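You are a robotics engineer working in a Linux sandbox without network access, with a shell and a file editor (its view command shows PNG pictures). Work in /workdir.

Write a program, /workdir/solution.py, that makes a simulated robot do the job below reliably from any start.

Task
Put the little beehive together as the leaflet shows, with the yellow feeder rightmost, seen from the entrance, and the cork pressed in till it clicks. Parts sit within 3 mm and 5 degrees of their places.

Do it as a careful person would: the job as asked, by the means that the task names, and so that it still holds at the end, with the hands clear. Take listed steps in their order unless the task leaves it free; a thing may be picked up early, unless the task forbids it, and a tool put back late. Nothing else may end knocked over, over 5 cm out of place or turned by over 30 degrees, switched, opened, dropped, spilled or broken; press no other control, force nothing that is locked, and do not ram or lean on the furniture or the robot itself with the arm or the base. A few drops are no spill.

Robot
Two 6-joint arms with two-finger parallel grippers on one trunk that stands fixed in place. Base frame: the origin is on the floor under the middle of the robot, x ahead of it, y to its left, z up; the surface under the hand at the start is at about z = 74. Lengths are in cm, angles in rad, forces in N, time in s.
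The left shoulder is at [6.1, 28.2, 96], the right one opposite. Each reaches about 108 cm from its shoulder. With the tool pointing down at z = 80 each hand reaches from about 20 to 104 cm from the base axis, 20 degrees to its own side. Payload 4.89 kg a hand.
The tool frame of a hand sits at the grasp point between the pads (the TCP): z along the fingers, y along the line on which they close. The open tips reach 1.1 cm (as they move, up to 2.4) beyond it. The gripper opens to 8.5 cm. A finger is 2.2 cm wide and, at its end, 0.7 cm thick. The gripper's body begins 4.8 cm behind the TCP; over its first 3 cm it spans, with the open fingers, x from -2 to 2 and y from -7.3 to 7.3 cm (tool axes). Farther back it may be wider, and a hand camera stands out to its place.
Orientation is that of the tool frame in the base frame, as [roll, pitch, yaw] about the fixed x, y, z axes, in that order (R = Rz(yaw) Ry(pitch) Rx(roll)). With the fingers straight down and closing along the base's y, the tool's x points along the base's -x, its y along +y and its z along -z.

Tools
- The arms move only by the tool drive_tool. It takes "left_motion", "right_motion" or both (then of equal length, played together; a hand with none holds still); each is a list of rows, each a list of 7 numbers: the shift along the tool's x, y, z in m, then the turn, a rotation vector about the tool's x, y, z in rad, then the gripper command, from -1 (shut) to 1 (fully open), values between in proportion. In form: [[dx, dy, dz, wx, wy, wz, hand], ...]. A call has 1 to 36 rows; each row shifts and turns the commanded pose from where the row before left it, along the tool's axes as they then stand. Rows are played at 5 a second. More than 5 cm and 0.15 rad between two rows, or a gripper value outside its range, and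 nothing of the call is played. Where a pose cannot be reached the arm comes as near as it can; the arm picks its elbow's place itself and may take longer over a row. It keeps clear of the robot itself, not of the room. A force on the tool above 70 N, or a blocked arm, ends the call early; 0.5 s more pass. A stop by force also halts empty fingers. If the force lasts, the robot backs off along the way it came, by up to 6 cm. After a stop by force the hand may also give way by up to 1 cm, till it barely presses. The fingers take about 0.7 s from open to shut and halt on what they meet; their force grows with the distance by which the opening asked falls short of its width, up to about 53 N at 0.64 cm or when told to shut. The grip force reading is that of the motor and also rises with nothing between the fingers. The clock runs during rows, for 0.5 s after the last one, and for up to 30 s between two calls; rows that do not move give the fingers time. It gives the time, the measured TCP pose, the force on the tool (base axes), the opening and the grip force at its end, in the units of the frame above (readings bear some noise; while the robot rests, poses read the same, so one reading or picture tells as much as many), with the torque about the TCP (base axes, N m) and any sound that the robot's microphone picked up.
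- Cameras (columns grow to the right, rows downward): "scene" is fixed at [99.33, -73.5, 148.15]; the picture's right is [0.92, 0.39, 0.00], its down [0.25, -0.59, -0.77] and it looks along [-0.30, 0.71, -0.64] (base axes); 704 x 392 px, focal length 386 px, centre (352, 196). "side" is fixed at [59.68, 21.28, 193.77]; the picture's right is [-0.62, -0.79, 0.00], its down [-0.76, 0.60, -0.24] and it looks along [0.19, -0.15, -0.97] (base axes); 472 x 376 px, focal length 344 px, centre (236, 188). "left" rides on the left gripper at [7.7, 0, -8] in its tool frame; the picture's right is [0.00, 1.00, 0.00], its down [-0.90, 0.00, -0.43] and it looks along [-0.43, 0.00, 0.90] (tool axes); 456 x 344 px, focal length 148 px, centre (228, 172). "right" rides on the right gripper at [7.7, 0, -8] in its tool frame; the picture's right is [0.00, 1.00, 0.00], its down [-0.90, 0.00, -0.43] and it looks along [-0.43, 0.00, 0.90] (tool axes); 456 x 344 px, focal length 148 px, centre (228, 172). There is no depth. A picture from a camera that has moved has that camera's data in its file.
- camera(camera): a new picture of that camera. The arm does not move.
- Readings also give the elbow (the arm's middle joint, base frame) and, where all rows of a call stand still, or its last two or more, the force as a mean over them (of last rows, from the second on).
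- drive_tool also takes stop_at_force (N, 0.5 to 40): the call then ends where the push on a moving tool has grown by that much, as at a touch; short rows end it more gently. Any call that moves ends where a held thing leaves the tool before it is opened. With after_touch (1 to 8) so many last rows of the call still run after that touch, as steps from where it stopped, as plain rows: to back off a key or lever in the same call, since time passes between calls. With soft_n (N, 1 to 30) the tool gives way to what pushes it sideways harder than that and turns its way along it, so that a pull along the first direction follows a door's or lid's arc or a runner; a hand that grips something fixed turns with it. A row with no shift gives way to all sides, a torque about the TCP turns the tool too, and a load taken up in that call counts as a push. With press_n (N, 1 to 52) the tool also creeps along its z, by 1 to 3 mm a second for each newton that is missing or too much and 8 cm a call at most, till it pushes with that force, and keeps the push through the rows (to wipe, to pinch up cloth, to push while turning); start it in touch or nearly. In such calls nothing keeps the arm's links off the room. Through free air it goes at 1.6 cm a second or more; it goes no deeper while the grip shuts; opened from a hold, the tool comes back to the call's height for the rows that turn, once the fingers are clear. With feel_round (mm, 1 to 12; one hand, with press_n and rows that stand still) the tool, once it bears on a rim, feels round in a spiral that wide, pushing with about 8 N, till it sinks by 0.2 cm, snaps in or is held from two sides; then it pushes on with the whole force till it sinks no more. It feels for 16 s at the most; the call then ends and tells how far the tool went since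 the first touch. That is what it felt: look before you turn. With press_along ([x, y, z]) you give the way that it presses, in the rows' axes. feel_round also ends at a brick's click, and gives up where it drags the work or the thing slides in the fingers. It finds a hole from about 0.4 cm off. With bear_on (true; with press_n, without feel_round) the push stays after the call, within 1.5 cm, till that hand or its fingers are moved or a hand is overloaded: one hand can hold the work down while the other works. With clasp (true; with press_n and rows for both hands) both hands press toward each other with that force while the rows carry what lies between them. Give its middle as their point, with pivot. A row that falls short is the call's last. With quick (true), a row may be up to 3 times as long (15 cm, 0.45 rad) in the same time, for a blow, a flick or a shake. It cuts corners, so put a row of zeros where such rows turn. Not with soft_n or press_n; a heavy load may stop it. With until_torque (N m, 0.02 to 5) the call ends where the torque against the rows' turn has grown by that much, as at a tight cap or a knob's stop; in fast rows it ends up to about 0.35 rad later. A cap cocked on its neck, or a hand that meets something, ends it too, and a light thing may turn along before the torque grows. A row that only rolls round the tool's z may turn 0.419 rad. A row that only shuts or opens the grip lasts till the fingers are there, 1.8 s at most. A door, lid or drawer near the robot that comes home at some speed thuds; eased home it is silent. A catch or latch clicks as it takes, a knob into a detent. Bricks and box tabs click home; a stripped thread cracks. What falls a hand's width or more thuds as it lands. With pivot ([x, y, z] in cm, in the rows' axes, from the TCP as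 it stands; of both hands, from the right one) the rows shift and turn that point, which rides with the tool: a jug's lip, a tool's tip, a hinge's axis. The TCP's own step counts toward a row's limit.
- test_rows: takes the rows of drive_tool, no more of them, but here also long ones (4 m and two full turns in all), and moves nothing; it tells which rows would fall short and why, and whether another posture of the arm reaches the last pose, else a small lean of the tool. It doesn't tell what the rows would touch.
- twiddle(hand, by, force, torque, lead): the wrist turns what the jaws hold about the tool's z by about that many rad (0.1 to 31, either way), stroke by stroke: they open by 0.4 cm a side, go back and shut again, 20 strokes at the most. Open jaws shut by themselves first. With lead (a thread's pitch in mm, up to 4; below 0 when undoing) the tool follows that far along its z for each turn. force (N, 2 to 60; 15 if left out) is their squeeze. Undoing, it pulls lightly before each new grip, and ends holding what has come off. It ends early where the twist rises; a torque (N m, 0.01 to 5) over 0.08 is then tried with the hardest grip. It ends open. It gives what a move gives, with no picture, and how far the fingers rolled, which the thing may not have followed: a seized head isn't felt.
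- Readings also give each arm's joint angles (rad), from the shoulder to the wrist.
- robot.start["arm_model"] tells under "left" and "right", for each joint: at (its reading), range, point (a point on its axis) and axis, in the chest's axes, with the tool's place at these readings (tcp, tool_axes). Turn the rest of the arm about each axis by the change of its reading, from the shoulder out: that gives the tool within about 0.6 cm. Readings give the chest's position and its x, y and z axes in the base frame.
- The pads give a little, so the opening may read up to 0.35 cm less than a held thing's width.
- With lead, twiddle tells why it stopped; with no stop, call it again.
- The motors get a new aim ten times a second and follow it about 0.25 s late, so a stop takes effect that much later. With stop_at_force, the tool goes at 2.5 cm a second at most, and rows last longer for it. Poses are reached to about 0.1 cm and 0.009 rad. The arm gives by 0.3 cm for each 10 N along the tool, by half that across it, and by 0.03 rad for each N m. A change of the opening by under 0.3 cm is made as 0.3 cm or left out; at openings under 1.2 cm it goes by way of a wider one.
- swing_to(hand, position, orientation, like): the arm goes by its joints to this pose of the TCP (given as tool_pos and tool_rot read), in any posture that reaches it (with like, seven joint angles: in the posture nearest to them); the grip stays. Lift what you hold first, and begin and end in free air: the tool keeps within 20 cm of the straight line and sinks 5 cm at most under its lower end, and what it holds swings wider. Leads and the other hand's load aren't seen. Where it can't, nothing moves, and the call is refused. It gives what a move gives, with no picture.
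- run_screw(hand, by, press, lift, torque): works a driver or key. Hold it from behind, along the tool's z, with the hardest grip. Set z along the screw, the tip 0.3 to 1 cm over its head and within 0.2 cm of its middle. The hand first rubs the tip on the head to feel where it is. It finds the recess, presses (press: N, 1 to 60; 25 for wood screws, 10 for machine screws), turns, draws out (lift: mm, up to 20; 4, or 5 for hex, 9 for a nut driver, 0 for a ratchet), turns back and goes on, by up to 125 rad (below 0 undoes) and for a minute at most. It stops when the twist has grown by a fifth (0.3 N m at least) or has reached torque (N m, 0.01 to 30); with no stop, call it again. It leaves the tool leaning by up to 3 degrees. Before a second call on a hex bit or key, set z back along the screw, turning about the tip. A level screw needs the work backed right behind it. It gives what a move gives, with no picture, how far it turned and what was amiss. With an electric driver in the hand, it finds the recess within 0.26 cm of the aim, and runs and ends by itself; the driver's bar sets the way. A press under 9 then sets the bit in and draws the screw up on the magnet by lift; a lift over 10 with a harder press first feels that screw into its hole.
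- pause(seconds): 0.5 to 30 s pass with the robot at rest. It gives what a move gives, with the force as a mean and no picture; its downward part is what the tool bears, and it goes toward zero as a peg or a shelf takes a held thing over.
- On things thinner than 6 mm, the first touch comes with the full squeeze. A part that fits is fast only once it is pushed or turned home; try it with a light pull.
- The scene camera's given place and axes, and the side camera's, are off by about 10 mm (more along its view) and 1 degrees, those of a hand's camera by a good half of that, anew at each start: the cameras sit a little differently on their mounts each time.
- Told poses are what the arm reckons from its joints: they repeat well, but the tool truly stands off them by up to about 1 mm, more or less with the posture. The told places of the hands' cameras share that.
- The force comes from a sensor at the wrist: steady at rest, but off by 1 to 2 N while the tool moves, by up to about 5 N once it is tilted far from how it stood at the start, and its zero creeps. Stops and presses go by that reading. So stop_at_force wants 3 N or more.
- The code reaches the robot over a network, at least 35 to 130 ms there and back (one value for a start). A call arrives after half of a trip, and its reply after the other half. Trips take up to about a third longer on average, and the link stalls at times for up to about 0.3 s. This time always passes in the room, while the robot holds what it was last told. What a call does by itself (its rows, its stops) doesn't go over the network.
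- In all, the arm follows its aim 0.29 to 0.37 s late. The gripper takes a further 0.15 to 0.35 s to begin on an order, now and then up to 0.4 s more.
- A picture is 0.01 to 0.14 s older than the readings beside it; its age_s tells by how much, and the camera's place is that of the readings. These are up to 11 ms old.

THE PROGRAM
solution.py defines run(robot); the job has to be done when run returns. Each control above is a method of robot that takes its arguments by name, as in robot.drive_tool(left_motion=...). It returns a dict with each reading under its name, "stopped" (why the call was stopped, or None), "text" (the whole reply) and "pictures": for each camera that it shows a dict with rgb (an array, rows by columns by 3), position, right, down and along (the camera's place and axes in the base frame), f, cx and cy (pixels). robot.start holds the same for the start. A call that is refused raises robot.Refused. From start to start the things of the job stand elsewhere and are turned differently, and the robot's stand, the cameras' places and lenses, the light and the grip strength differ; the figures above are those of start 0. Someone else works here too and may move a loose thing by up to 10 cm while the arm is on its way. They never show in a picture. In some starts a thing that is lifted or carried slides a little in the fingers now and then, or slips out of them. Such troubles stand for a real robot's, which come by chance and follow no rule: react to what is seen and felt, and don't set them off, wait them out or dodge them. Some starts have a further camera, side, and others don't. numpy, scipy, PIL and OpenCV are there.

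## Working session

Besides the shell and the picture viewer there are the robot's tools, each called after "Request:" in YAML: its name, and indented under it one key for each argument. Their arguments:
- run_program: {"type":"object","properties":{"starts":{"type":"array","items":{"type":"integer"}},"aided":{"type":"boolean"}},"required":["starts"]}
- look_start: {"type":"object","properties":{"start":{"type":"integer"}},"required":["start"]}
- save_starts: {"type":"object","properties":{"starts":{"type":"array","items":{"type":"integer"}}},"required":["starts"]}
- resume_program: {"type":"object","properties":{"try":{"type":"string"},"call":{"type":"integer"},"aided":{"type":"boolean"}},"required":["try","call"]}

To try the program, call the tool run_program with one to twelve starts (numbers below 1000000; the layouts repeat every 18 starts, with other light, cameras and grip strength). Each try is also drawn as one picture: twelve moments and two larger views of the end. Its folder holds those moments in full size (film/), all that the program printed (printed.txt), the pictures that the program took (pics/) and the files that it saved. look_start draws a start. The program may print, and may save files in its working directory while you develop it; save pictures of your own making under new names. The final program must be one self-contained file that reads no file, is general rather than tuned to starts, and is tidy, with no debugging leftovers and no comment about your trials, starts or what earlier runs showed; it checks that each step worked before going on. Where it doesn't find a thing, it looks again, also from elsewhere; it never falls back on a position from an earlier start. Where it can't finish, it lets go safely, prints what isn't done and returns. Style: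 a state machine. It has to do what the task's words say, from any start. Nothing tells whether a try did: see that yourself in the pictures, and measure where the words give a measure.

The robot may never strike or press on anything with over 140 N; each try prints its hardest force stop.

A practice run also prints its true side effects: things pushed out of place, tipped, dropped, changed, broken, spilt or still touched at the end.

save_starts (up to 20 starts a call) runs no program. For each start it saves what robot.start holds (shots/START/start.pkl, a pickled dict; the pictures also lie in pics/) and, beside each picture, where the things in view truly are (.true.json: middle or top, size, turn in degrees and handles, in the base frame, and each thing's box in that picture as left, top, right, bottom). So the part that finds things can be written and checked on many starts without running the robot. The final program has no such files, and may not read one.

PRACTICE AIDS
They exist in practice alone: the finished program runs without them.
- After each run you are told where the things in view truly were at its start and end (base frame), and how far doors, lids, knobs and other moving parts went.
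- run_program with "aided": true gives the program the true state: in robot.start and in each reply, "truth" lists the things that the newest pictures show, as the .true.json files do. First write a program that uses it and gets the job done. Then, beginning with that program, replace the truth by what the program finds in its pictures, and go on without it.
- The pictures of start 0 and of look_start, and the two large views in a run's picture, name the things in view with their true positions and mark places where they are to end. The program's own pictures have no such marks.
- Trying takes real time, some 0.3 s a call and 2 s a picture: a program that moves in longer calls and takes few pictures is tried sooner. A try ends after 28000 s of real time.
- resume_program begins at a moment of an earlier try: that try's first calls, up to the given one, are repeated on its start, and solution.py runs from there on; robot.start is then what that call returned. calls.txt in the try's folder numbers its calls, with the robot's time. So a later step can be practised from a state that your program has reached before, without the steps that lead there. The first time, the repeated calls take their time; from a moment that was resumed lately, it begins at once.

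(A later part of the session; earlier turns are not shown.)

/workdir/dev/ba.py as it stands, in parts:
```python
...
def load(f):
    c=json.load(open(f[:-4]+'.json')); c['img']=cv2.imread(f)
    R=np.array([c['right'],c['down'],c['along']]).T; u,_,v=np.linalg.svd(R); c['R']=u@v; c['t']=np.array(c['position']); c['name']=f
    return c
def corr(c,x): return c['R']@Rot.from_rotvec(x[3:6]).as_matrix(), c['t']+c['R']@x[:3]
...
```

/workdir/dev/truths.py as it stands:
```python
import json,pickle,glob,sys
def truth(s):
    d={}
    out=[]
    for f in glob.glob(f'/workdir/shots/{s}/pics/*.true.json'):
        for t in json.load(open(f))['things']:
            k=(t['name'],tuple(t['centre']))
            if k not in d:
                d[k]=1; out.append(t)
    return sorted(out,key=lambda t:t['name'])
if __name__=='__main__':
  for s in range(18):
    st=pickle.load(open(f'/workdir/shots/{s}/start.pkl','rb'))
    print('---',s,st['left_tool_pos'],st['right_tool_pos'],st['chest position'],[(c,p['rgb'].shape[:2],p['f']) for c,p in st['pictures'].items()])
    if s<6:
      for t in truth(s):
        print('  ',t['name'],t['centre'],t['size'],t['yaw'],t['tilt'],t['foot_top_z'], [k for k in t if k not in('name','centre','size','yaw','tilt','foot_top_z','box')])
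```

```bash
mkdir -p /workdir/src; cd /workdir; cat > src/a_head.py <<'E'
"""Assembles the little beehive with a two-armed robot.

The parts are found with the hand cameras by fitting solid models to the pictures.  A state machine
then takes them one by one, in the leaflet's order, through find, grasp, carry, seat and check.
Lengths are in cm and angles in rad; a pose is a 4 x 4 matrix in the robot's base frame.
"""
import itertools
from dataclasses import dataclass, field

import cv2
import numpy as np
from scipy.spatial import ConvexHull
from scipy.spatial.transform import Rotation

HANDS = ("left", "right")
UP = np.array([0.0, 0.0, 1.0])


# ---------------------------------------------------------------------------------------- poses

def shift(x=0.0, y=0.0, z=0.0):
    pose = np.eye(4)
    pose[:3, 3] = x, y, z
    return pose


def turn(x=0.0, y=0.0, z=0.0):
    """The pose of a rotation vector."""
    pose = np.eye(4)
    pose[:3, :3] = cv2.Rodrigues(np.array([x, y, z], float))[0]
    return pose


def upright(x, y, z, yaw):
    return shift(x, y, z) @ turn(z=yaw)


def inverse(pose):
    out = np.eye(4)
    out[:3, :3] = pose[:3, :3].T
    out[:3, 3] = -pose[:3, :3].T @ pose[:3, 3]
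    return out


def carried(pose, points):
    return points @ pose[:3, :3].T + pose[:3, 3]


def rotation_vector(pose):
    return Rotation.from_matrix(pose[:3, :3]).as_rotvec()


def yaw_of(pose):
    return np.arctan2(pose[1, 0] - pose[0, 1], pose[0, 0] + pose[1, 1])


def tilt_of(pose):
    return np.arccos(np.clip(pose[2, 2], -1, 1))


def apart(a, b):
    """Distance and angle between two poses."""
    return np.linalg.norm(a[:3, 3] - b[:3, 3]), np.linalg.norm(rotation_vector(inverse(a) @ b))


def blend(a, b, share):
    """The pose that lies this share of the straight way from a to b."""
    pose = a @ turn(*share * rotation_vector(inverse(a) @ b))
    pose[:3, 3] = a[:3, 3] + share * (b[:3, 3] - a[:3, 3])
    return pose


def wrapped(angle, period=2 * np.pi):
    return (angle + period / 2) % period - period / 2


def unit(vectors):
    return vectors / np.maximum(np.linalg.norm(vectors, axis=-1, keepdims=True), 1e-9)

E
cat > src/b_solids.py <<'E'

# --------------------------------------------------------------------------------------- solids

PAINTS = {  # red, green and blue of a face that looks up, with the table's top for comparison
    "unknown": (100, 100, 100), "table": (85, 120, 92), "pine": (200, 158, 98), "cedar": (180, 120, 70),
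    "blue": (90, 135, 175), "cream": (215, 208, 180), "mint": (122, 155, 125), "slate": (150, 150, 152),
    "red": (175, 55, 45), "yellow": (215, 185, 45), "honey": (190, 150, 50), "brood": (120, 75, 30),
    "wire": (100, 115, 105), "black": (30, 28, 26)}
PAINT = {name: number for number, name in enumerate(PAINTS)}
COLOURS = np.array(list(PAINTS.values()), float)


def box(x0, x1, y0, y1, z0, z1):
    return np.array(list(itertools.product((x0, x1), (y0, y1), (z0, z1))), float)


def prism(outline, axis, low, high):
    """An outline in the two other axes, drawn out along this axis."""
    return np.vstack([np.insert(np.array(outline, float), axis, end, axis=1) for end in (low, high)])


def ring(half_x, half_y, outline):
    """Four mitred walls round a rectangle; the outline is in (distance outward, height)."""
    out, z = np.array(outline, float).T
    corner = {(sx, sy): np.c_[sx * (half_x + out), sy * (half_y + out), z] for sx in (-1, 1) for sy in (-1, 1)}
    return [np.vstack([corner[a], corner[b]]) for a, b in
            (((-1, -1), (1, -1)), ((-1, 1), (1, 1)), ((-1, -1), (-1, 1)), ((1, -1), (1, 1)))]


def lathe(*circles, sides=20):
    angles = np.arange(sides) * 2 * np.pi / sides
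    return np.vstack([np.c_[r * np.cos(angles), r * np.sin(angles), np.full(sides, z)] for r, z in circles])


def mirrored(solid, x=False, y=False):
    return [solid * [sx, sy, 1] for sx in ((1, -1) if x else (1,)) for sy in ((1, -1) if y else (1,))]


class Model:
    """A rigid shape made of painted convex solids, with points along its edges."""

    def __init__(self, **solids_by_paint):
        painted = [(PAINT[paint], solid) for paint, solids in solids_by_paint.items() for solid in solids]
        self.paints = np.array([paint for paint, _ in painted])
        faces, points, directions = [], [], []
        for _, solid in painted:
            planes = ConvexHull(solid).equations
            planes = planes[np.unique(planes.round(4) + 0.0, axis=0, return_index=True)[1]]
            faces.append(planes)
            on_face = np.abs(solid @ planes[:, :3].T + planes[:, 3]) < 1e-3
            for a, b in itertools.combinations(range(len(solid)), 2):
                if (on_face[a] & on_face[b]).sum() >= 2:
                    count = int(np.linalg.norm(solid[b] - solid[a]) / 0.3) + 1
                    points.append(solid[a] + np.outer((np.arange(count) + 0.5) / count, solid[b] - solid[a]))
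                    directions.append(np.tile(unit(solid[b] - solid[a]), (count, 1)))
        self.planes = np.tile(np.float32([0, 0, 0, -1e3]), (len(faces), max(map(len, faces)), 1))
        for row, planes in zip(self.planes, faces):
            row[:len(planes)] = planes
        points, directions = np.vstack(points), np.vstack(directions)
        self.low, self.high = points.min(axis=0), points.max(axis=0)
        self.middle = (self.low + self.high) / 2
        self.radius = np.linalg.norm(self.high - self.middle)
        once = np.unique(points.round(2) + 0.0, axis=0, return_index=True)[1]
        once = once[self._is_edge(points[once], directions[once])]
        self.points, self.directions = points[once], directions[once]

    def _is_edge(self, points, directions):
        """False for seams that are buried or lie in a flat face of one paint."""
        u = unit(np.cross(directions, [0.31, 0.53, 0.79]))
        v = np.cross(directions, u)
        around = []
        for angle in np.arange(16) * np.pi / 8:
            gaps = self._gaps(points + 0.02 * (np.cos(angle) * u + np.sin(angle) * v))
            around.append(np.where(gaps.min(axis=1) < 1e-4, self.paints[gaps.argmin(axis=1)], -1))
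        around = np.array(around)
        filled = (around >= 0).sum(axis=0)
        one_paint = ((around == around.max(axis=0)) | (around < 0)).all(axis=0)
        return (filled < 16) & ~((filled == 8) & one_paint)

    def _gaps(self, points):
        return (np.einsum("nk,spk->nsp", points.astype(np.float32), self.planes[..., :3], optimize=True)
                + self.planes[..., 3]).max(axis=2)

    def distance(self, points):
        """About how far the points lie outside the shape; below zero inside."""
        return self._gaps(points).min(axis=1)

    def cast(self, origin, rays):
        """For each unit ray: how far it goes, and the paint and normal of the face that it meets."""
        solids, faces = self.planes.shape[:2]
        normals = self.planes[..., :3].reshape(-1, 3)
        slope = (normals @ rays.T.astype(np.float32)).reshape(solids, faces, -1)
        slope[np.abs(slope) < 1e-9] = 1e-9
        reach = -(self.planes @ np.r_[origin, 1].astype(np.float32))[..., None] / slope
        entering = np.where(slope < 0, reach, -np.inf)
        enter = entering.max(axis=1)
        enter[(enter > np.where(slope > 0, reach, np.inf).min(axis=1)) | (enter < 0)] = np.inf
        solid, each = enter.argmin(axis=0), np.arange(len(rays))
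        face = entering[solid, :, each].argmax(axis=1)
        return enter[solid, each], self.paints[solid], self.planes[solid, face, :3]


def cast(things, origin, rays):
    """Follows unit rays among (model, pose) pairs: depth, paint, normal and the number of the thing met."""
    depth, paint = np.full(len(rays), np.inf), np.zeros(len(rays), int)
    normal, met = np.tile(UP, (len(rays), 1)), np.full(len(rays), -1)
    for number, (model, pose) in enumerate(things):
        start, local = (origin - pose[:3, 3]) @ pose[:3, :3], rays @ pose[:3, :3]
        ends = (np.array([model.low - 0.05, model.high + 0.05]) - start)[:, None] / (local + 1e-12)
        enter, leave = ends.min(axis=0).max(axis=1), ends.max(axis=0).min(axis=1)
        near = np.flatnonzero((enter < leave) & (leave > 0) & (enter < depth))
        if len(near):
            reach, paints, normals = model.cast(start, local[near])
            nearer = reach < depth[near]
            near = near[nearer]
            depth[near], paint[near], met[near] = reach[nearer], paints[nearer], number
            normal[near] = normals[nearer] @ pose[:3, :3].T
    return depth, paint, normal, met

E
cat > dev/pmodels.py <<'E'
import sys
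exec(open('/workdir/src/a_head.py').read()+open('/workdir/src/b_solids.py').read())
D=dict(ci0=0.66,ci1=0.85,seat=0.6,spig=0.6,spo=0.6,wall=0.0,
       ledge=2.6,tooth=1.5,rail=5.1,pitch=3.4,nb=1.0,nt=1.35,railb=3.0,
       plate=1.0,hole=0.92,grid=0.5,fplate=0.8,gap=3.65,board=5.0,boardz=0.8,px0=2.0,py0=-5.55,py1=-7.05,pw=0.3,ph=1.3,
       bar=1.2,body=4.8,cham=0.3,side=0.5,comb=0.7,bbar=0.5,
       eave=1.2,apex=4.0,ridge=0.7,rt=0.25,rlen=7.6,rch=0.2,
       head=1.3,stem=0.95,stem2=0.8,notchw=1.2,notchh=0.6,
       rkx=8.6,rko=6.25,rki=5.8,rkr=5.05,rkb=0.8,rkledge=1.2,rktooth=0.0,rktop=0.0,rknb=1.05,rknt=1.35,rkpitch=4.3)
def tier(H,d):
    walls=ring(7.6,5.8,[(d['wall'],0),(d['spo'],0),(d['spo'],H-d['seat']),(d['wall'],H-d['seat'])])
    skin=ring(7.6,5.8,[(d['spo'],d['spig']),(1.2,d['spig']),(1.2,H-d['seat']),(d['spo'],H-d['seat'])])+ring(7.6,5.8,[(d['ci0'],H-d['seat']),(1.2,H-d['seat']),(1.2,H),(d['ci1'],H)])
    return walls,skin
def teeth(pitch,nb,nt,end,z0,z1,y0,y1):
    out=[]
    for k in range(5):
        c=(k-2)*pitch; a,b=pitch/2-nb,pitch/2-nt
        o=[(c-a,z0),(c+a,z0),(c+b,z1),(c-b,z1)]
        if k==0: o[0]=(-end,z0);o[3]=(-end,z1)
        if k==4: o[1]=(end,z0);o[2]=(end,z1)
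        out+=mirrored(prism(o,1,y0,y1),y=True)
    return out
def hivebox(H,paint,d):
    w,s=tier(H,d)
    w+=mirrored(box(-7.6,7.6,d['rail'],5.8,H-d['railb'],H-d['ledge']),y=True)+teeth(d['pitch'],d['nb'],d['nt'],7.6,H-d['ledge'],H-d['tooth'],d['rail'],5.8)
    return Model(**{'pine':w,paint:s})
def cover(d):
    w,s=tier(3.0,d)
    a=np.arange(17)*np.pi/8;h=d['hole']
    for k in range(16):
        c=np.array([[np.cos(a[k]),np.sin(a[k])],[np.cos(a[k+1]),np.sin(a[k+1])]])
        w.append(prism(np.vstack([c*h,c/np.abs(c).max(1,keepdims=True)*[7.6,5.8]]),2,0.5,d['plate']))
    return Model(pine=w,mint=s)
def excluder(d):
    w,s=tier(3.0,d); return Model(pine=w+s,wire=[box(-7.6,7.6,-5.8,5.8,0.2,d['grid'])])
def floor(d):
    H=3.8;g=d['gap'];S=[]
    for o in ([(0,0),(1.2,0),(1.2,H-d['seat']),(0,H-d['seat'])],[(d['ci0'],H-d['seat']),(1.2,H-d['seat']),(1.2,H),(d['ci1'],H)]):
        f,*rest=ring(7.6,5.8,o); f=f.copy(); f[:,0]=np.maximum(f[:,0],g); S+=rest+mirrored(f,x=True)
    S+=[box(-8.8,8.8,-7,7,0,d['fplate']),box(-d['board'],d['board'],-10,-7,0,d['boardz'])]
    S+=mirrored(box(d['px0'],g,d['py0'],d['py0']+d['pw'],d['fplate'],d['ph']),x=True)+mirrored(box(d['px0'],g,d['py1']-d['pw'],d['py1'],d['fplate'],d['ph']),x=True)
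    return Model(cedar=S)
def frame(H,paint,comb,d):
    z=H-d['bar'];b=d['body'];c=d['cham']
    S=[prism([(-5.7,H),(5.7,H),(5.7,z+c),(5.7-c,z),(-5.7+c,z),(-5.7,z+c)],0,-.9,.9),box(-.9,.9,-b,b,0,d['bbar'])]+mirrored(box(-.9,.9,b-d['side'],b,d['bbar'],z),y=True)
    return Model(**{paint:S,comb:[box(-d['comb'],d['comb'],-b+d['side'],b-d['side'],d['bbar'],z)]})
def roof(d):
    r=d['ridge'];c=d['rch']
    return Model(slate=mirrored(prism([(0,d['apex']),(9.6,d['eave']),(9.6,d['eave']-d['rt']),(0,d['apex']-d['rt'])],1,-7.6,7.6),x=True),
                 cedar=[box(-r,r,-d['rlen'],d['rlen'],d['apex']-0.4,5.4)],cream=[prism([(-8.2,0),(8.2,0),(8.2,1.2),(0,3.5),(-8.2,1.2)],1,-6.4,6.4)])
def cork(d): return Model(pine=[lathe((1.5,2.1),(1.5,2.1-d['head'])),lathe((d['stem'],2.1-d['head']),(d['stem2'],0))])
def block(d): return Model(red=[box(-3.5,3.5,-.6,.6,d['notchh'],1.95)]+mirrored(box(d['notchw'],3.5,-.6,.6,0,d['notchh']),x=True))
def rack(H,d):
    x=d['rkx'];l=H-d['rkledge']
    return Model(cedar=[box(-x,x,-d['rko'],d['rko'],0,d['rkb'])]+mirrored(box(-x,x,d['rki'],d['rko'],0,H+d['rktop']),y=True)+mirrored(box(-x,x,d['rkr'],d['rki'],0,l),y=True)+teeth(d['rkpitch'],d['rknb'],d['rknt'],x,l,H+d['rktooth'],d['rkr'],d['rki']))
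MAKE={'deep hive box':lambda d:hivebox(11.6,'blue',d),'shallow hive box':lambda d:hivebox(8.4,'cream',d),'inner cover':cover,'queen excluder':excluder,'hive floor':floor,
 'deep frame':lambda d:frame(9.8,'cedar','brood',d),'shallow frame':lambda d:frame(6.6,'pine','honey',d),'frame feeder':lambda d:frame(9.8,'yellow','black',d),'hive roof':roof,'cork bung':cork,'entrance block':block,
 'deep rack':lambda d:rack(11.4,d),'shallow rack':lambda d:rack(8.2,d)}
def tpose(t):
    T=upright(*t['centre'][:2],t['centre'][2]-t['size'][2]/2,np.radians(t['yaw']))
    if abs(T[2,3]-74)<0.11:T[2,3]=74
    return T@shift(y=1.5) if t['name']=='hive floor' else T
E
cat > dev/overlay.py <<'E'
from pmodels import *
from ba import load,corr
CAL={'left':np.array([-0.004,-0.374,-0.12,-0.0048,-0.0036,-0.0001]),'right':np.array([-0.0117,-0.0934,0.3919,0.0034,0.0035,-0.012])}
def overlay(f,things,which,S=5,pad=8,crop=None,cal=None,maxw=900):
    c=load(f);R,t=corr(c,CAL['left' if 'left' in f else 'right'] if cal is None else cal)
    P=np.vstack([carried(things[i][1],things[i][0].points) for i in which])
    d=np.linalg.norm(P-t,axis=1);dep=cast(things,t,(P-t)/d[:,None])[0];P=P[dep>d-0.03]
    q=(P-t)@R;uv=147.5*q[:,:2]/q[:,2:]+[227.5,171.5]
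    if crop is None:
        lo=np.maximum(uv.min(0)-pad,0).astype(int);hi=np.minimum(uv.max(0)+pad,[456,344]).astype(int)
    else: lo=np.array(crop[:2]);hi=np.array(crop[2:])
    S=min(S,maxw/max(hi-lo))
    im=c['img'][lo[1]:hi[1],lo[0]:hi[0]];im=cv2.resize(im,None,fx=S,fy=S,interpolation=cv2.INTER_CUBIC)
    im=(255*np.clip(im/np.percentile(im,99.7),0,1)**0.8).astype('u1')
    for p in ((uv-lo+0.5)*S-0.5): cv2.circle(im,tuple(int(round(v)) for v in p),1,(255,0,255),-1)
    return im
def tile(ims,cols):
    rows=[ims[i:i+cols] for i in range(0,len(ims),cols)]
    W=max(sum(i.shape[1] for i in r) for r in rows);out=[]
    for r in rows:
        h=max(i.shape[0] for i in r);o=np.zeros((h,W,3),'u1');x=0
        for i in r:o[:i.shape[0],x:x+i.shape[1]]=i;x+=i.shape[1]
        out.append(o)
    return np.vstack(out)
E
cd dev; cat > t1.py <<'E'
from overlay import *
from truths import truth
import time
t0=time.time();M={n:m(D) for n,m in MAKE.items()};print(time.time()-t0,{n:(len(m.points),m.planes.shape) for n,m in M.items()})
T={t['name']:(M[t['name']],tpose(t)) for t in truth(0)}
P='../runs/004_start0/pics/';Q='../runs/005_start0/pics/'
ims=[overlay(Q+'043_right.png',[T['shallow hive box']],[0]),overlay(Q+'036_left.png',[T['hive floor']],[0],crop=(100,30,360,200)),overlay(P+'032_right.png',[T['hive roof']],[0]),overlay(P+'083_left.png',[T['inner cover']],[0],maxw=700)]
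cv2.imwrite('a.png',tile(ims,2))
E
python3 t1.py
```

```text
0.1644899845123291 {'deep hive box': (2728, (24, 6, 4)), 'shallow hive box': (2648, (24, 6, 4)), 'inner cover': (2336, (28, 6, 4)), 'queen excluder': (2032, (13, 6, 4)), 'hive floor': (1358, (16, 6, 4)), 'deep frame': (826, (5, 8, 4)), 'shallow frame': (698, (5, 8, 4)), 'frame feeder': (826, (5, 8, 4)), 'hive roof': (1089, (4, 7, 4)), 'cork bung': (245, (2, 22, 4)), 'entrance block': (180, (3, 6, 4)), 'deep rack': (1224, (15, 6, 4)), 'shallow rack': (1140, (15, 6, 4))}
```

View /workdir/dev/a.png

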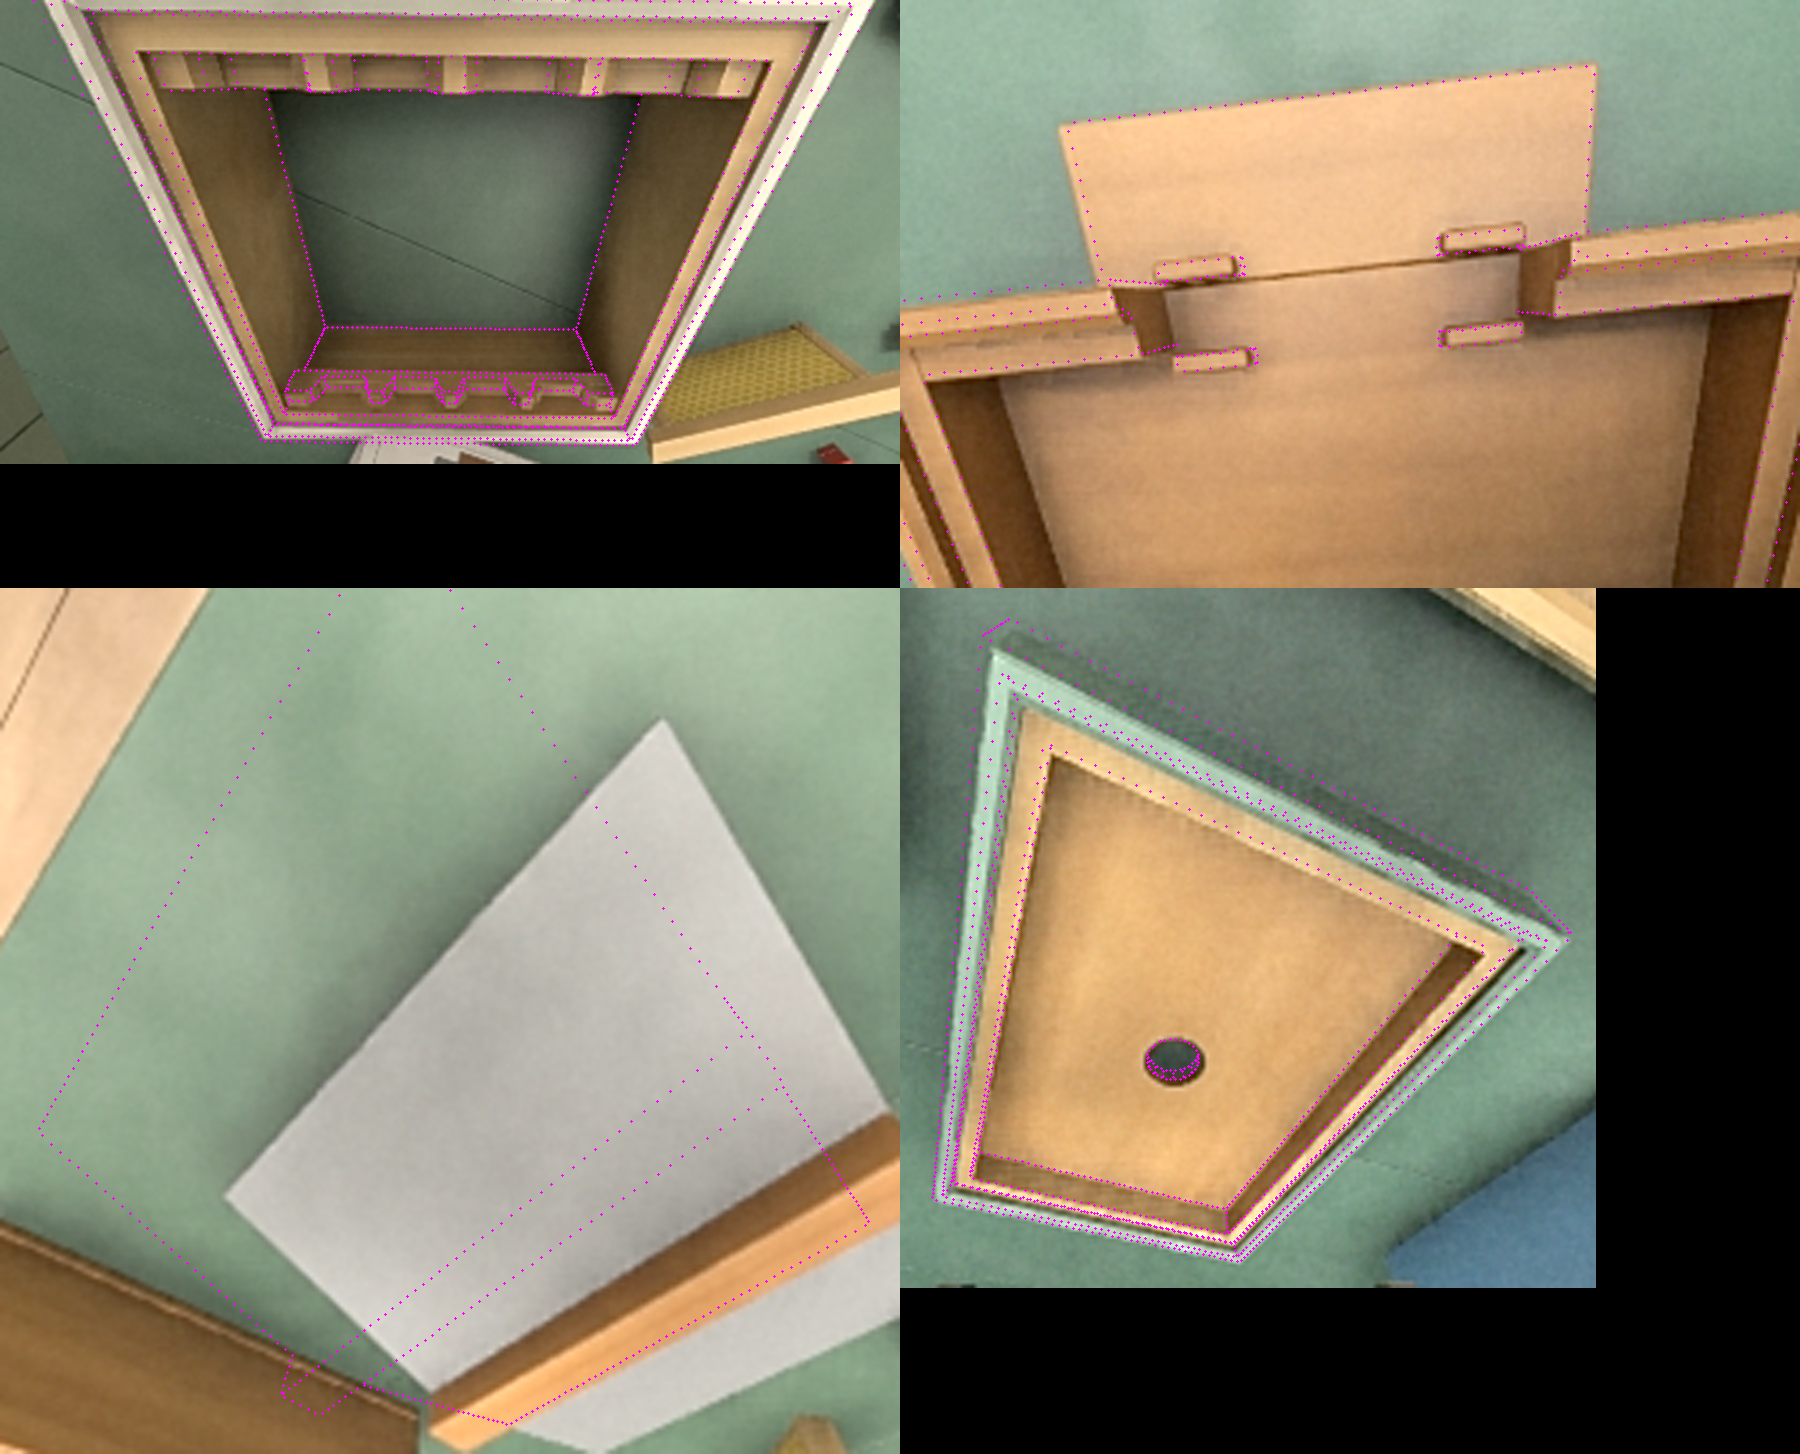

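```bash
cd /workdir; cat > src/c_gripper.py <<'E'

# -------------------------------------------------------------------------------------- gripper

FULL_OPENING = 8.5
CAMERA_MOUNT = shift(7.7, 0, -8.0) @ turn(y=-0.4456) @ turn(z=np.pi / 2)


def tip_length(opening):
    """How far the finger tips reach beyond the TCP; the fingers swing on a parallelogram."""
    return np.sqrt(5.715 ** 2 - (opening / 2 - 0.49) ** 2) - 3.23


def link(a, b, radius, half_width):
    """A flat bar with rounded ends between two (y, z) points."""
    rim = radius * np.array([[np.cos(k * np.pi / 4), np.sin(k * np.pi / 4)] for k in range(8)])
    outline = np.vstack([rim + a, rim + b])
    return prism(outline[ConvexHull(outline).vertices], 0, -half_width, half_width)


def finger_solids(opening):
    """The solids of both fingers and their links, in the tool frame."""
    y, z = opening / 2, tip_length(opening)
    inner, outer = np.array([y + 0.78, z - 4.46]), np.array([y + 2.57, z - 5.11])
    swing = np.arctan2(3.76, 4.3) - np.arctan2(y - 0.49, z + 3.23)
    knuckle = np.array([3.06, -8.31]) + 3.18 * np.array([np.cos(swing - 0.13), np.sin(swing - 0.13)])
    one = [prism([(y, z), (y + 0.7, z), (y + 0.75, z - 3.75), (y, z - 3.75)], 0, -1.1, 1.1),
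           prism([(y + 0.7, z - 0.6), (y + 1.4, z - 3.3), (y + 0.7, z - 3.75)], 0, -0.75, 0.75),
           link(inner, outer, 0.6, 1.35), link(outer, knuckle, 0.6, 1.35),
           link(inner, (1.27, -7.66), 0.65, 1.95), link(knuckle, (3.06, -8.31), 0.6, 1.0)]
    return [solid for part in one for solid in mirrored(part, y=True)]


PALM = [box(-1.9, 1.9, -2.0, 2.0, -8.0, -4.8), lathe((3.0, -7.0), (3.75, -8.5), (3.75, -15.0), sides=12)]

E
cat > src/d_view.py <<'E'

# ------------------------------------------------------------------------------------- pictures

class View:
    """A picture with its camera's pose and the pixels that the gripper doesn't cover."""

    def __init__(self, picture, pose, clear=None):
        self.image = cv2.GaussianBlur(np.asarray(picture["rgb"], np.float32), (0, 0), 0.6)
        self.pose, self.eye = pose, pose[:3, 3]
        self.focal = picture["f"]
        self.centre = np.array([picture["cx"], picture["cy"]]) - 0.5
        self.clear = np.ones(self.image.shape[:2], np.uint8) if clear is None else clear

    def project(self, points):
        local = (points - self.eye) @ self.pose[:3, :3]
        return np.where(local[..., 2:] > 0.5, self.focal * local[..., :2] / np.maximum(local[..., 2:], 0.5)
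                        + self.centre, -1e4)

    def rays(self, pixels):
        flat = (pixels - self.centre) / self.focal
        return unit(np.c_[flat, np.ones(len(flat))]) @ self.pose[:3, :3].T

    def sees(self, pixels):
        rows, columns = self.clear.shape
        u, v = np.moveaxis(np.rint(pixels).astype(int), -1, 0)
        inside = (u >= 2) & (u < columns - 2) & (v >= 2) & (v < rows - 2)
        return inside & (self.clear[np.clip(v, 0, rows - 1), np.clip(u, 0, columns - 1)] > 0)

    def colours(self, pixels):
        """The colours at a two-dimensional array of pixels."""
        return cv2.remap(self.image, pixels.astype(np.float32), None, cv2.INTER_CUBIC, borderMode=cv2.BORDER_REPLICATE)


def camera_pose(picture):
    pose = shift(*picture["position"])
    pose[:3, :3] = Rotation.from_matrix(np.array([picture["right"], picture["down"], picture["along"]]).T).as_matrix()
    return pose


def clear_of_gripper(picture, mount, opening):
    """The mask of the pixels that the hand's own gripper leaves free."""
    view = View(picture, mount)
    covered = np.zeros_like(view.clear)
    for solid in finger_solids(opening) + PALM:
        pixels = view.project(solid)
        pixels = pixels[pixels[:, 0] > -1e4].astype(np.int32)
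        cv2.fillConvexPoly(covered, cv2.convexHull(pixels), 1)
    return 1 - cv2.dilate(covered, cv2.getStructuringElement(cv2.MORPH_ELLIPSE, (7, 7)))


def weighted_chroma(change):
    """A change of log colour, with its hue part stressed: shadows alter that part least."""
    return 2.0 * change - change.mean(axis=-1, keepdims=True)


@dataclass
class Marks:
    """Points on a model's visible edges, and where the picture has fitting edges across them."""
    view: View
    points: np.ndarray      # in the model's frame
    pixels: np.ndarray
    normals: np.ndarray
    weights: np.ndarray
    contrast: np.ndarray    # the expected change of colour along the normal; zero where unknown
    offsets: np.ndarray = None
    strengths: np.ndarray = None

    def search(self, reach):
        """Finds up to four edges within so many pixels of each mark."""
        steps = np.arange(-reach - 1.5, reach + 1.6, 0.5)
        line = self.pixels[:, None] + steps[:, None] * self.normals[:, None]
        along = (self.normals @ [[0, 1], [-1, 0]])[:, None]
        colours = sum(self.view.colours(line + side * along) for side in (-1, 0, 1)) / 3
        level = colours[:, np.abs(steps) <= 4].mean(axis=1, keepdims=True)
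        level = 0.6 * level + 0.4 * level.mean(axis=2, keepdims=True) + 8
        change = weighted_chroma((colours[:, 3:] - colours[:, :-3]) / level)
        known = self.contrast.any(axis=1)[:, None]
        score = np.where(known, np.einsum("nsc,nc->ns", change, self.contrast), np.linalg.norm(change, axis=2))
        before, here, after = score[:, :-2], score[:, 1:-1], score[:, 2:]
        peak = (here > before) & (here >= after) & (here > 0.03) & self.view.sees(line[:, 2:-3])
        offsets = steps[2:-3] + 0.25 + 0.25 * (after - before) / np.maximum(2 * here - before - after, 1e-6)
        strengths = np.where(peak, here ** 2 / (here ** 2 + 0.11 ** 2), 0)
        best = np.argsort(-strengths, axis=1)[:, :4]
        self.offsets = np.take_along_axis(np.where(peak, offsets, 0), best, axis=1)
        self.strengths = np.take_along_axis(strengths, best, axis=1)
        return self

    def moves(self, pose):
        """How far each mark lies along its normal when the model is at this pose."""
        return ((self.view.project(carried(pose, self.points)) - self.pixels) * self.normals).sum(axis=1)

    def slopes(self, pose):
        """The change of moves with small shifts and turns in the model's own axes."""
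        base = self.moves(pose)
        return np.stack([(self.moves(pose @ nudge(1e-3 * axis)) - base) / 1e-3 for axis in np.eye(6)], axis=1)


def nudge(six):
    return shift(*six[:3]) @ turn(*six[3:])


def edge_marks(view, model, pose, others):
    """Marks the edges that the model, among the other things, ought to show in this view."""
    things = [(model, pose)] + others
    points = carried(pose, model.points)
    pixels = view.project(points)
    kept = np.flatnonzero(view.sees(pixels))
    sight = points[kept] - view.eye
    kept = kept[cast(things, view.eye, unit(sight))[0] > np.linalg.norm(sight, axis=1) - 0.03]
    pixels = pixels[kept]
    run = (view.project(points[kept] + 0.01 * model.directions[kept] @ pose[:3, :3].T) - pixels) * 30
    normals = unit(run) @ [[0, 1], [-1, 0]]
    beside = pixels + np.array([-1.7, -0.45, 0.45, 1.7])[:, None, None] * normals
    _, paint, facing, _ = cast(things, view.eye, view.rays(beside.reshape(-1, 2)))
    paint, facing = paint.reshape(4, -1), facing.reshape(4, -1, 3)
    shade = np.log(COLOURS[paint] * (0.55 + 0.45 * np.maximum(facing[..., 2:], 0)))
    contrast = weighted_chroma(shade[2] - shade[1])
    size = np.linalg.norm(contrast, axis=1)
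    unknown = (paint[1:3] == PAINT["unknown"]).any(axis=0)
    alone = (np.abs(shade[0] - shade[1]).max(axis=1) < 0.15) & (np.abs(shade[3] - shade[2]).max(axis=1) < 0.15)
    weights = (np.minimum(np.linalg.norm(run, axis=1), 4) * np.where(alone, 1, 0.35)
               * np.where(unknown, 0.6, np.clip(2 * size - 0.4, 0, 1)))
    good = weights > 0.1
    return Marks(view, model.points[kept][good], pixels[good], normals[good], weights[good],
                 (unit(contrast) * ~unknown[:, None])[good])


@dataclass
class Fit:
    pose: np.ndarray
    match: float = 0.0      # the share of the expected edges that the pictures show
    length: float = 0.0     # pixels of edge that were expected
    spread: np.ndarray = field(default_factory=lambda: np.full(6, np.inf))


def agreement(offsets, strengths, moves, width):
    return strengths * np.exp(-0.5 * ((offsets - moves[..., None]) / width) ** 2)


def best_jump(marks, pose, leeway, reach):
    """The nudge within the leeway that lays most marks on edges, by a narrowing random search."""
    slopes = np.vstack([m.slopes(pose) for m in marks])
    offsets, strengths, weights = (np.concatenate([getattr(m, name) for m in marks])
                                   for name in ("offsets", "strengths", "weights"))
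    chance = np.random.default_rng(0)
    some = chance.choice(len(weights), 240, p=weights / weights.sum())
    steps = np.arange(-reach - 2, reach + 2.1, 0.25)
    span = np.minimum(leeway, reach / (np.sqrt((slopes[some] ** 2).mean(axis=0)) + 1e-6))
    best = np.zeros((1, 6))
    for count, share, width in ((3000, 1, 1.6), (1500, 0.25, 1.2), (1000, 0.1, 0.9)):
        table = agreement(offsets[some], strengths[some], steps[:, None], width).max(axis=2)
        tries = np.vstack([best, best[chance.integers(len(best), size=count)]
                           + share * span * chance.uniform(-1, 1, (count, 6))])
        rows = np.clip(np.rint((tries @ slopes[some].T - steps[0]) * 4).astype(int), 0, len(steps) - 1)
        score = table[rows, np.arange(len(some))].mean(axis=1) - 0.01 * ((tries / (leeway + 1e-9)) ** 2).sum(axis=1)
        best = tries[np.argsort(-score)[:12]]
    return best[0]


def settle(marks, pose, prior, leeway):
    """Robust least squares of the marks on their edges, held toward the prior pose."""
    offsets, strengths, weights = (np.concatenate([getattr(m, name) for m in marks])
                                   for name in ("offsets", "strengths", "weights"))
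    slopes = np.vstack([m.slopes(pose) for m in marks])
    stiffness = np.diag(1 / (leeway + 1e-5) ** 2)
    for width in (1.3, 1.0, 0.8, 0.6, 0.6, 0.6):
        moves = np.concatenate([m.moves(pose) for m in marks])
        agree = agreement(offsets, strengths, moves, width)
        misses = offsets[np.arange(len(moves)), agree.argmax(axis=1)] - moves
        trust = weights * agree.max(axis=1) / 2
        away = inverse(prior) @ pose
        normal = slopes.T @ (trust[:, None] * slopes) + stiffness
        pull = slopes.T @ (trust * misses) - stiffness @ np.r_[away[:3, 3], rotation_vector(away)]
        pose = pose @ nudge(np.linalg.solve(normal, pull))
    match = weights @ agreement(offsets, strengths, moves, 0.9).max(axis=1) / weights.sum()
    return Fit(pose, match, weights.sum(), np.sqrt(np.diag(np.linalg.inv(normal))))


def fit(views, model, guess, others, leeway, reach=8):
    """Fits the model's pose to the views.  leeway: three shifts and three turns, in the model's axes."""
    leeway = np.array(leeway, float)
    result = Fit(guess)
    for far in (reach, 3):
        marks = [edge_marks(view, model, result.pose, others) for view in views]
        marks = [m.search(far) for m in marks if len(m.points)]
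        if sum(len(m.points) for m in marks) < 8:
            return Fit(guess)
        jump = best_jump(marks, result.pose, leeway, far) if far > 3 else np.zeros(6)
        result = settle(marks, result.pose @ nudge(jump), guess, leeway)
    return result

E
cd dev; sed -i "s#^exec(.*#exec(''.join(open('/workdir/src/'+f).read() for f in ('a_head.py','b_solids.py','c_gripper.py','d_view.py')))#" pmodels.py
python3 - <<'E'
s=open('pmodels.py').read()
s=s.replace("S+=[box(-8.8,8.8,-7,7,0,d['fplate']),","S+=[box(-7.6,7.6,-5.8,5.8,0,d['fplate']),box(-g,g,-7,-5.8,0,d['fplate']),")
s=s.replace("cedar=[box(-r,r,-d['rlen'],d['rlen'],d['apex']-0.4,5.4)]","cedar=[box(-r,r,-d['rlen'],d['rlen'],d['apex']-0.001,5.4)]").replace("prism([(0,d['apex']),(9.6,d['eave']),(9.6,d['eave']-d['rt']),(0,d['apex']-d['rt'])],1,-7.6,7.6)","prism([(0,d['apex']),(r,d['apex']),(d['rx'],d['eave']),(d['rx']-0.05,d['eave']-d['rt']),(0,d['apex']-d['rt'])],1,-7.6,7.6)").replace("eave=1.2,","rx=9.6,eave=1.2,")
open('pmodels.py','w').write(s)
E
cat > data.py <<'E'
from overlay import *
import json,glob
from PIL import Image
def picture(f):
    c=json.load(open(f[:-4]+'.json'));c['rgb']=np.array(Image.open(f).convert('RGB'));return c
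def mkview(f,opening=8.5,cal=None):
    p=picture(f);x=nudge(CAL['left' if 'left' in f else 'right'] if cal is None else cal)
    v=View(p,camera_pose(p)@x,clear_of_gripper(p,CAMERA_MOUNT@x,opening));v.name=f;return v
E
cat > t2.py <<'E'
from data import *
Q='../runs/005_start0/pics/';ims=[]
for n,w in(('007',8.5),('019',4),('031',0)):
    v=mkview(Q+n+'_left.png',w);im=(255*(cv2.imread(v.name)/255.)**0.6).astype('u1');im=cv2.resize(im,None,fx=2,fy=2)
    e=cv2.resize(v.clear,None,fx=2,fy=2,interpolation=0);im[(cv2.dilate(e,np.ones((3,3)))-e)>0]=(255,0,255);ims.append(im[360:])
cv2.imwrite('a.png',tile(ims,2))
E
python3 t2.py
```

```text
(no output)
```

View /workdir/dev/a.png

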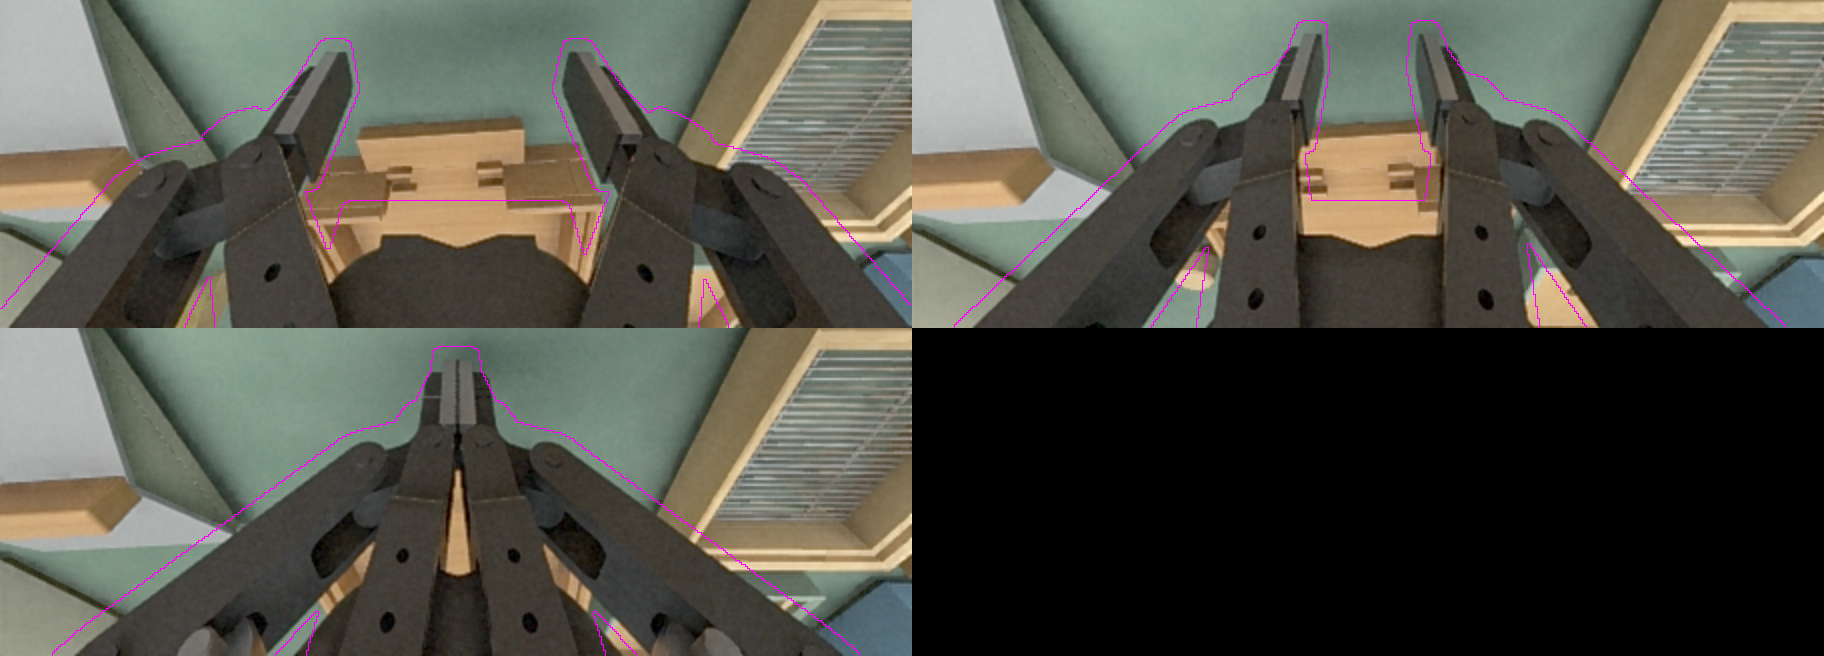

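```bash
cd /workdir/dev; cat > dims.py <<'E'
from data import *
from truths import truth
import pmodels,pickle,itertools
from scipy.spatial import cKDTree
np.set_printoptions(precision=3,suppress=True,linewidth=170)
class Raw:
    def __init__(s,**k): s.solids=[x for v in k.values() for x in v]
def raw(n,d):
    keep=pmodels.Model;pmodels.Model=Raw
    try: return MAKE[n](d).solids
    finally: pmodels.Model=keep
def sources(m,solids):
    src=np.zeros((len(m.points),4));done=np.zeros(len(m.points),bool)
    for k,s in enumerate(solids):
        for a,b in itertools.combinations(range(len(s)),2):
            e=s[b]-s[a]
            if e@e<1e-9: continue
            f=(m.points-s[a])@e/(e@e);ok=(np.linalg.norm(s[a]+f[:,None]*e-m.points,axis=1)<1e-4)&(f>0)&(f<1)&~done
            src[ok]=np.c_[np.tile([k,a,b],(ok.sum(),1)),f[ok]];done|=ok
    return src
def pts(src,solids):
    off=np.cumsum([0]+[len(s) for s in solids]);V=np.vstack(solids);k,a,b=src[:,:3].astype(int).T
    return V[off[k]+a]*(1-src[:,3:])+V[off[k]+b]*src[:,3:]
TABLE=Model(table=[box(60,128,-58,66,70,74)])
def solve(objs,files,d,free,iters=5,perview=1.0):
    """objs: list of [name,pose,filter(file)]"""
    vd={f:np.zeros(6) for f,w in files};bias=0
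    for it in range(iters):
        M={n:MAKE[n](d) for n in set(o[0] for o in objs)};dP={}
        for n in M:
            s=raw(n,d);src=sources(M[n],s);p0=pts(src,s)
            dP[n]=np.stack([(pts(src,raw(n,{**d,k:d[k]+1e-3}))-p0)/1e-3 for k in free],-1) if free else np.zeros((len(p0),3,0))
        trees={n:cKDTree(M[n].points) for n in M}
        N=13+3*len(objs)+len(free)+6*len(files);rows=[];O=[];S=[];W=[];who=[]
        for fi,(f,w) in enumerate(files):
            h='left' if 'left' in f else 'right'
            v=mkview(f,w,CAL[h]+vd[f])
            here=[i for i,o in enumerate(objs) if o[2](f)]
            for i in here:
                n,T,_=objs[i]
                if np.linalg.norm(T[:3,3]-v.eye)>45: continue
                m=edge_marks(v,M[n],T,[(M[objs[j][0]],objs[j][1]) for j in here if j!=i]+[(TABLE,np.eye(4))])
                if len(m.points)<10: continue
                m.search(4);sl=m.slopes(T);J=np.zeros((len(m.points),N),'f4')
                J[:,13+3*i:16+3*i]=sl[:,[0,1,5]]
                J[:,13+3*len(objs):13+3*len(objs)+len(free)]=np.einsum('nk,nkp->np',sl[:,:3],dP[n][trees[n].query(m.points)[1]])
                P=carried(inverse(v.pose)@T,m.points);base=147.5*P[:,:2]/P[:,2:]
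                Jc=np.stack([(((lambda Q:147.5*Q[:,:2]/Q[:,2:])(carried(inverse(nudge(1e-4*a)),P))-base)*m.normals).sum(1)/1e-4 for a in np.eye(6)],1)
                c=0 if h=='left' else 6;J[:,c:c+6]=Jc;J[:,N-6*len(files)+6*fi:][:,:6]=Jc
                J[:,12]=-np.sign(m.contrast.sum(1))
                rows.append(J);O.append(m.offsets);S.append(m.strengths);W.append(m.weights);who+=[i]*len(J)
        J=np.vstack(rows);O=np.vstack(O);S=np.vstack(S);W=np.concatenate(W);who=np.array(who)
        sig=np.r_[[1,1,1,.05,.05,.05]*2,1,[1,1,.1]*len(objs),[0.15]*len(free),np.tile([.03,.03,.03,.0015,.0015,.0015],len(files))*perview]
        cur=np.zeros(N);cur[N-6*len(files):]=np.concatenate([vd[f] for f,w in files]);x=np.zeros(N);x[12]=bias
        for width in ((2.5,2,1.5,1.2,1,.8) if it<2 else (1,.8,.6,.6)):
            mv=J@x;ag=agreement(O,S,mv,width);miss=O[np.arange(len(mv)),ag.argmax(1)]-mv;tr=W*ag.max(1)/4
            H=J.T@(tr[:,None].astype('f4')*J)+np.diag(sig**-2.);x+=np.linalg.solve(H,J.T@(tr*miss)-(cur+x)/sig**2)
        CAL['left']=CAL['left']+x[:6];CAL['right']=CAL['right']+x[6:12];bias=x[12]
        for i,o in enumerate(objs): o[1]=o[1]@upright(*x[13+3*i:15+3*i],0,x[15+3*i])
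        for k,dx in zip(free,x[13+3*len(objs):]): d[k]+=dx
        for fi,(f,w) in enumerate(files): vd[f]=vd[f]+x[N-6*len(files)+6*fi:][:6]
        a=agreement(O,S,J@x,0.9).max(1);print(it,len(W),'match',round(W@a/W.sum(),3),'rms',np.sqrt(tr@miss**2/tr.sum()).round(3),'bias',round(bias,3),flush=True)
    sd=np.sqrt(np.diag(np.linalg.inv(H)))
    print({k:(round(float(d[k]),2),round(float(s),2)) for k,s in zip(free,sd[13+3*len(objs):])})
    print({k:np.round(v,4).tolist() for k,v in CAL.items()},'perview sd',np.std(list(vd.values()),0).round(4).tolist())
    for i,o in enumerate(objs): print(o[0],o[1][:2,3],np.degrees(yaw_of(o[1])).round(1),(W[who==i]@a[who==i]/W[who==i].sum()).round(2),end='; ')
    return vd
if __name__=='__main__':
    P='../runs/004_start0/pics/';Q='../runs/005_start0/pics/'
    files=[(f,8.5) for f in sorted(glob.glob(P+'*_left.png')+glob.glob(P+'*_right.png'))]+[(Q+n+'.png',w) for n,w in(('007_left',8.5),('019_left',4),('036_left',8.5),('038_left',8.5),('043_right',8.5),('045_right',8.5))]
    old=lambda f:'005_start0' in f or int(f.split('/')[-1][:3])<=26
    objs=[[t['name'],tpose(t),old if t['name']=='hive roof' else lambda f:True] for t in truth(0)]
    objs+=[['hive roof',upright(77.6,-11.2,74,np.radians(4)),lambda f:not old(f) and int(f.split('/')[-1][:3])>30],['deep rack',upright(75.03,48.3,74,np.radians(-8)),lambda f:True],['shallow rack',upright(73.35,-31.45,74,np.radians(12)),lambda f:True]]
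    d=dict(D)
    try: d.update(pickle.load(open('dims.pkl','rb'))[0])
    except Exception: pass
    vd=solve(objs,files,d,[k for k in D if k not in('rkpitch',)]+['rkpitch'])
    pickle.dump((d,[o[:2] for o in objs],vd,CAL),open('dims.pkl','wb'))
E
time python3 dims.py
```

```text
0 85535 match 0.761 rms 0.372 bias 0.096
1 83741 match 0.784 rms 0.359 bias 0.124
2 84636 match 0.792 rms 0.287 bias 0.113
3 85478 match 0.792 rms 0.286 bias 0.113
4 80031 match 0.796 rms 0.286 bias 0.111
{'ci0': (0.58, 0.0), 'ci1': (0.81, 0.0), 'seat': (0.55, 0.0), 'spig': (0.47, 0.01), 'spo': (0.57, 0.0), 'wall': (-0.02, 0.0), 'ledge': (2.0, 0.01), 'tooth': (0.98, 0.01), 'rail': (5.1, 0.0), 'pitch': (3.5, 0.01), 'nb': (0.93, 0.02), 'nt': (1.48, 0.01), 'railb': (2.98, 0.14), 'plate': (1.01, 0.01), 'hole': (1.1, 0.01), 'grid': (0.58, 0.15), 'fplate': (1.26, 0.01), 'gap': (3.6, 0.01), 'board': (4.98, 0.01), 'boardz': (1.19, 0.01), 'px0': (2.04, 0.01), 'py0': (-5.7, 0.01), 'py1': (-7.13, 0.01), 'pw': (0.34, 0.01), 'ph': (1.8, 0.01), 'bar': (0.92, 0.02), 'body': (4.69, 0.01), 'cham': (-0.1, 0.02), 'side': (0.38, 0.02), 'comb': (0.77, 0.01), 'bbar': (0.96, 0.02), 'rx': (9.6, 0.01), 'eave': (1.29, 0.01), 'apex': (3.71, 0.01), 'ridge': (0.86, 0.0), 'rt': (0.32, 0.02), 'rlen': (7.54, 0.01), 'rch': (0.2, 0.15), 'head': (1.15, 0.03), 'stem': (1.06, 0.15), 'stem2': (0.97, 0.02), 'notchw': (1.18, 0.03), 'notchh': (0.69, 0.04), 'rkx': (8.77, 0.01), 'rko': (6.38, 0.0), 'rki': (5.82, 0.01), 'rkr': (5.1, 0.01), 'rkb': (0.79, 0.03), 'rkledge': (1.19, 0.02), 'rktooth': (-0.17, 0.01), 'rktop': (-0.62, 0.01), 'rknb': (0.9, 0.02), 'rknt': (1.47, 0.01), 'rkpitch': (4.3, 0.01)}
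{'left': [-0.0023, -0.3766, -0.2142, -0.003, -0.0036, -0.0015], 'right': [-0.0552, 0.0145, 0.2674, 0.0045, 0.0033, -0.0121]} perview sd [0.0166, 0.0212, 0.0193, 0.0006, 0.0007, 0.0004]
cork bung [89.001 -3.884] 5.2 0.79; deep frame [68.633 49.274] -8.2 0.71; deep frame [77.137 48.057] -8.1 0.8; deep frame [81.393 47.446] -8.2 0.8; deep hive box [95.961 53.587] 87.1 0.79; entrance block [99.564  5.29 ] 68.1 0.92; frame feeder [72.891 48.665] -8.3 0.7; hive floor [83.413  9.824] -84.6 0.86; hive roof [ 72.443 -13.323] 5.2 0.81; inner cover [93.352 28.486] -2.1 0.82; queen excluder [72.244 30.864] -0.4 0.82; shallow frame [ 67.019 -32.862] 12.2 0.69; shallow frame [ 71.22  -31.947] 12.3 0.7; shallow frame [ 75.421 -31.037] 12.3 0.7; shallow frame [ 95.598 -13.344] 44.6 0.65; shallow hive box [ 94.751 -31.607] 111.9 0.75; hive roof [ 77.637 -11.149] 3.7 0.72; deep rack [75.008 48.365] -8.2 0.85; shallow rack [ 73.313 -31.493] 12.3 0.84; 
real	0m23.670s
user	0m41.301s
sys	0m2.076s
```

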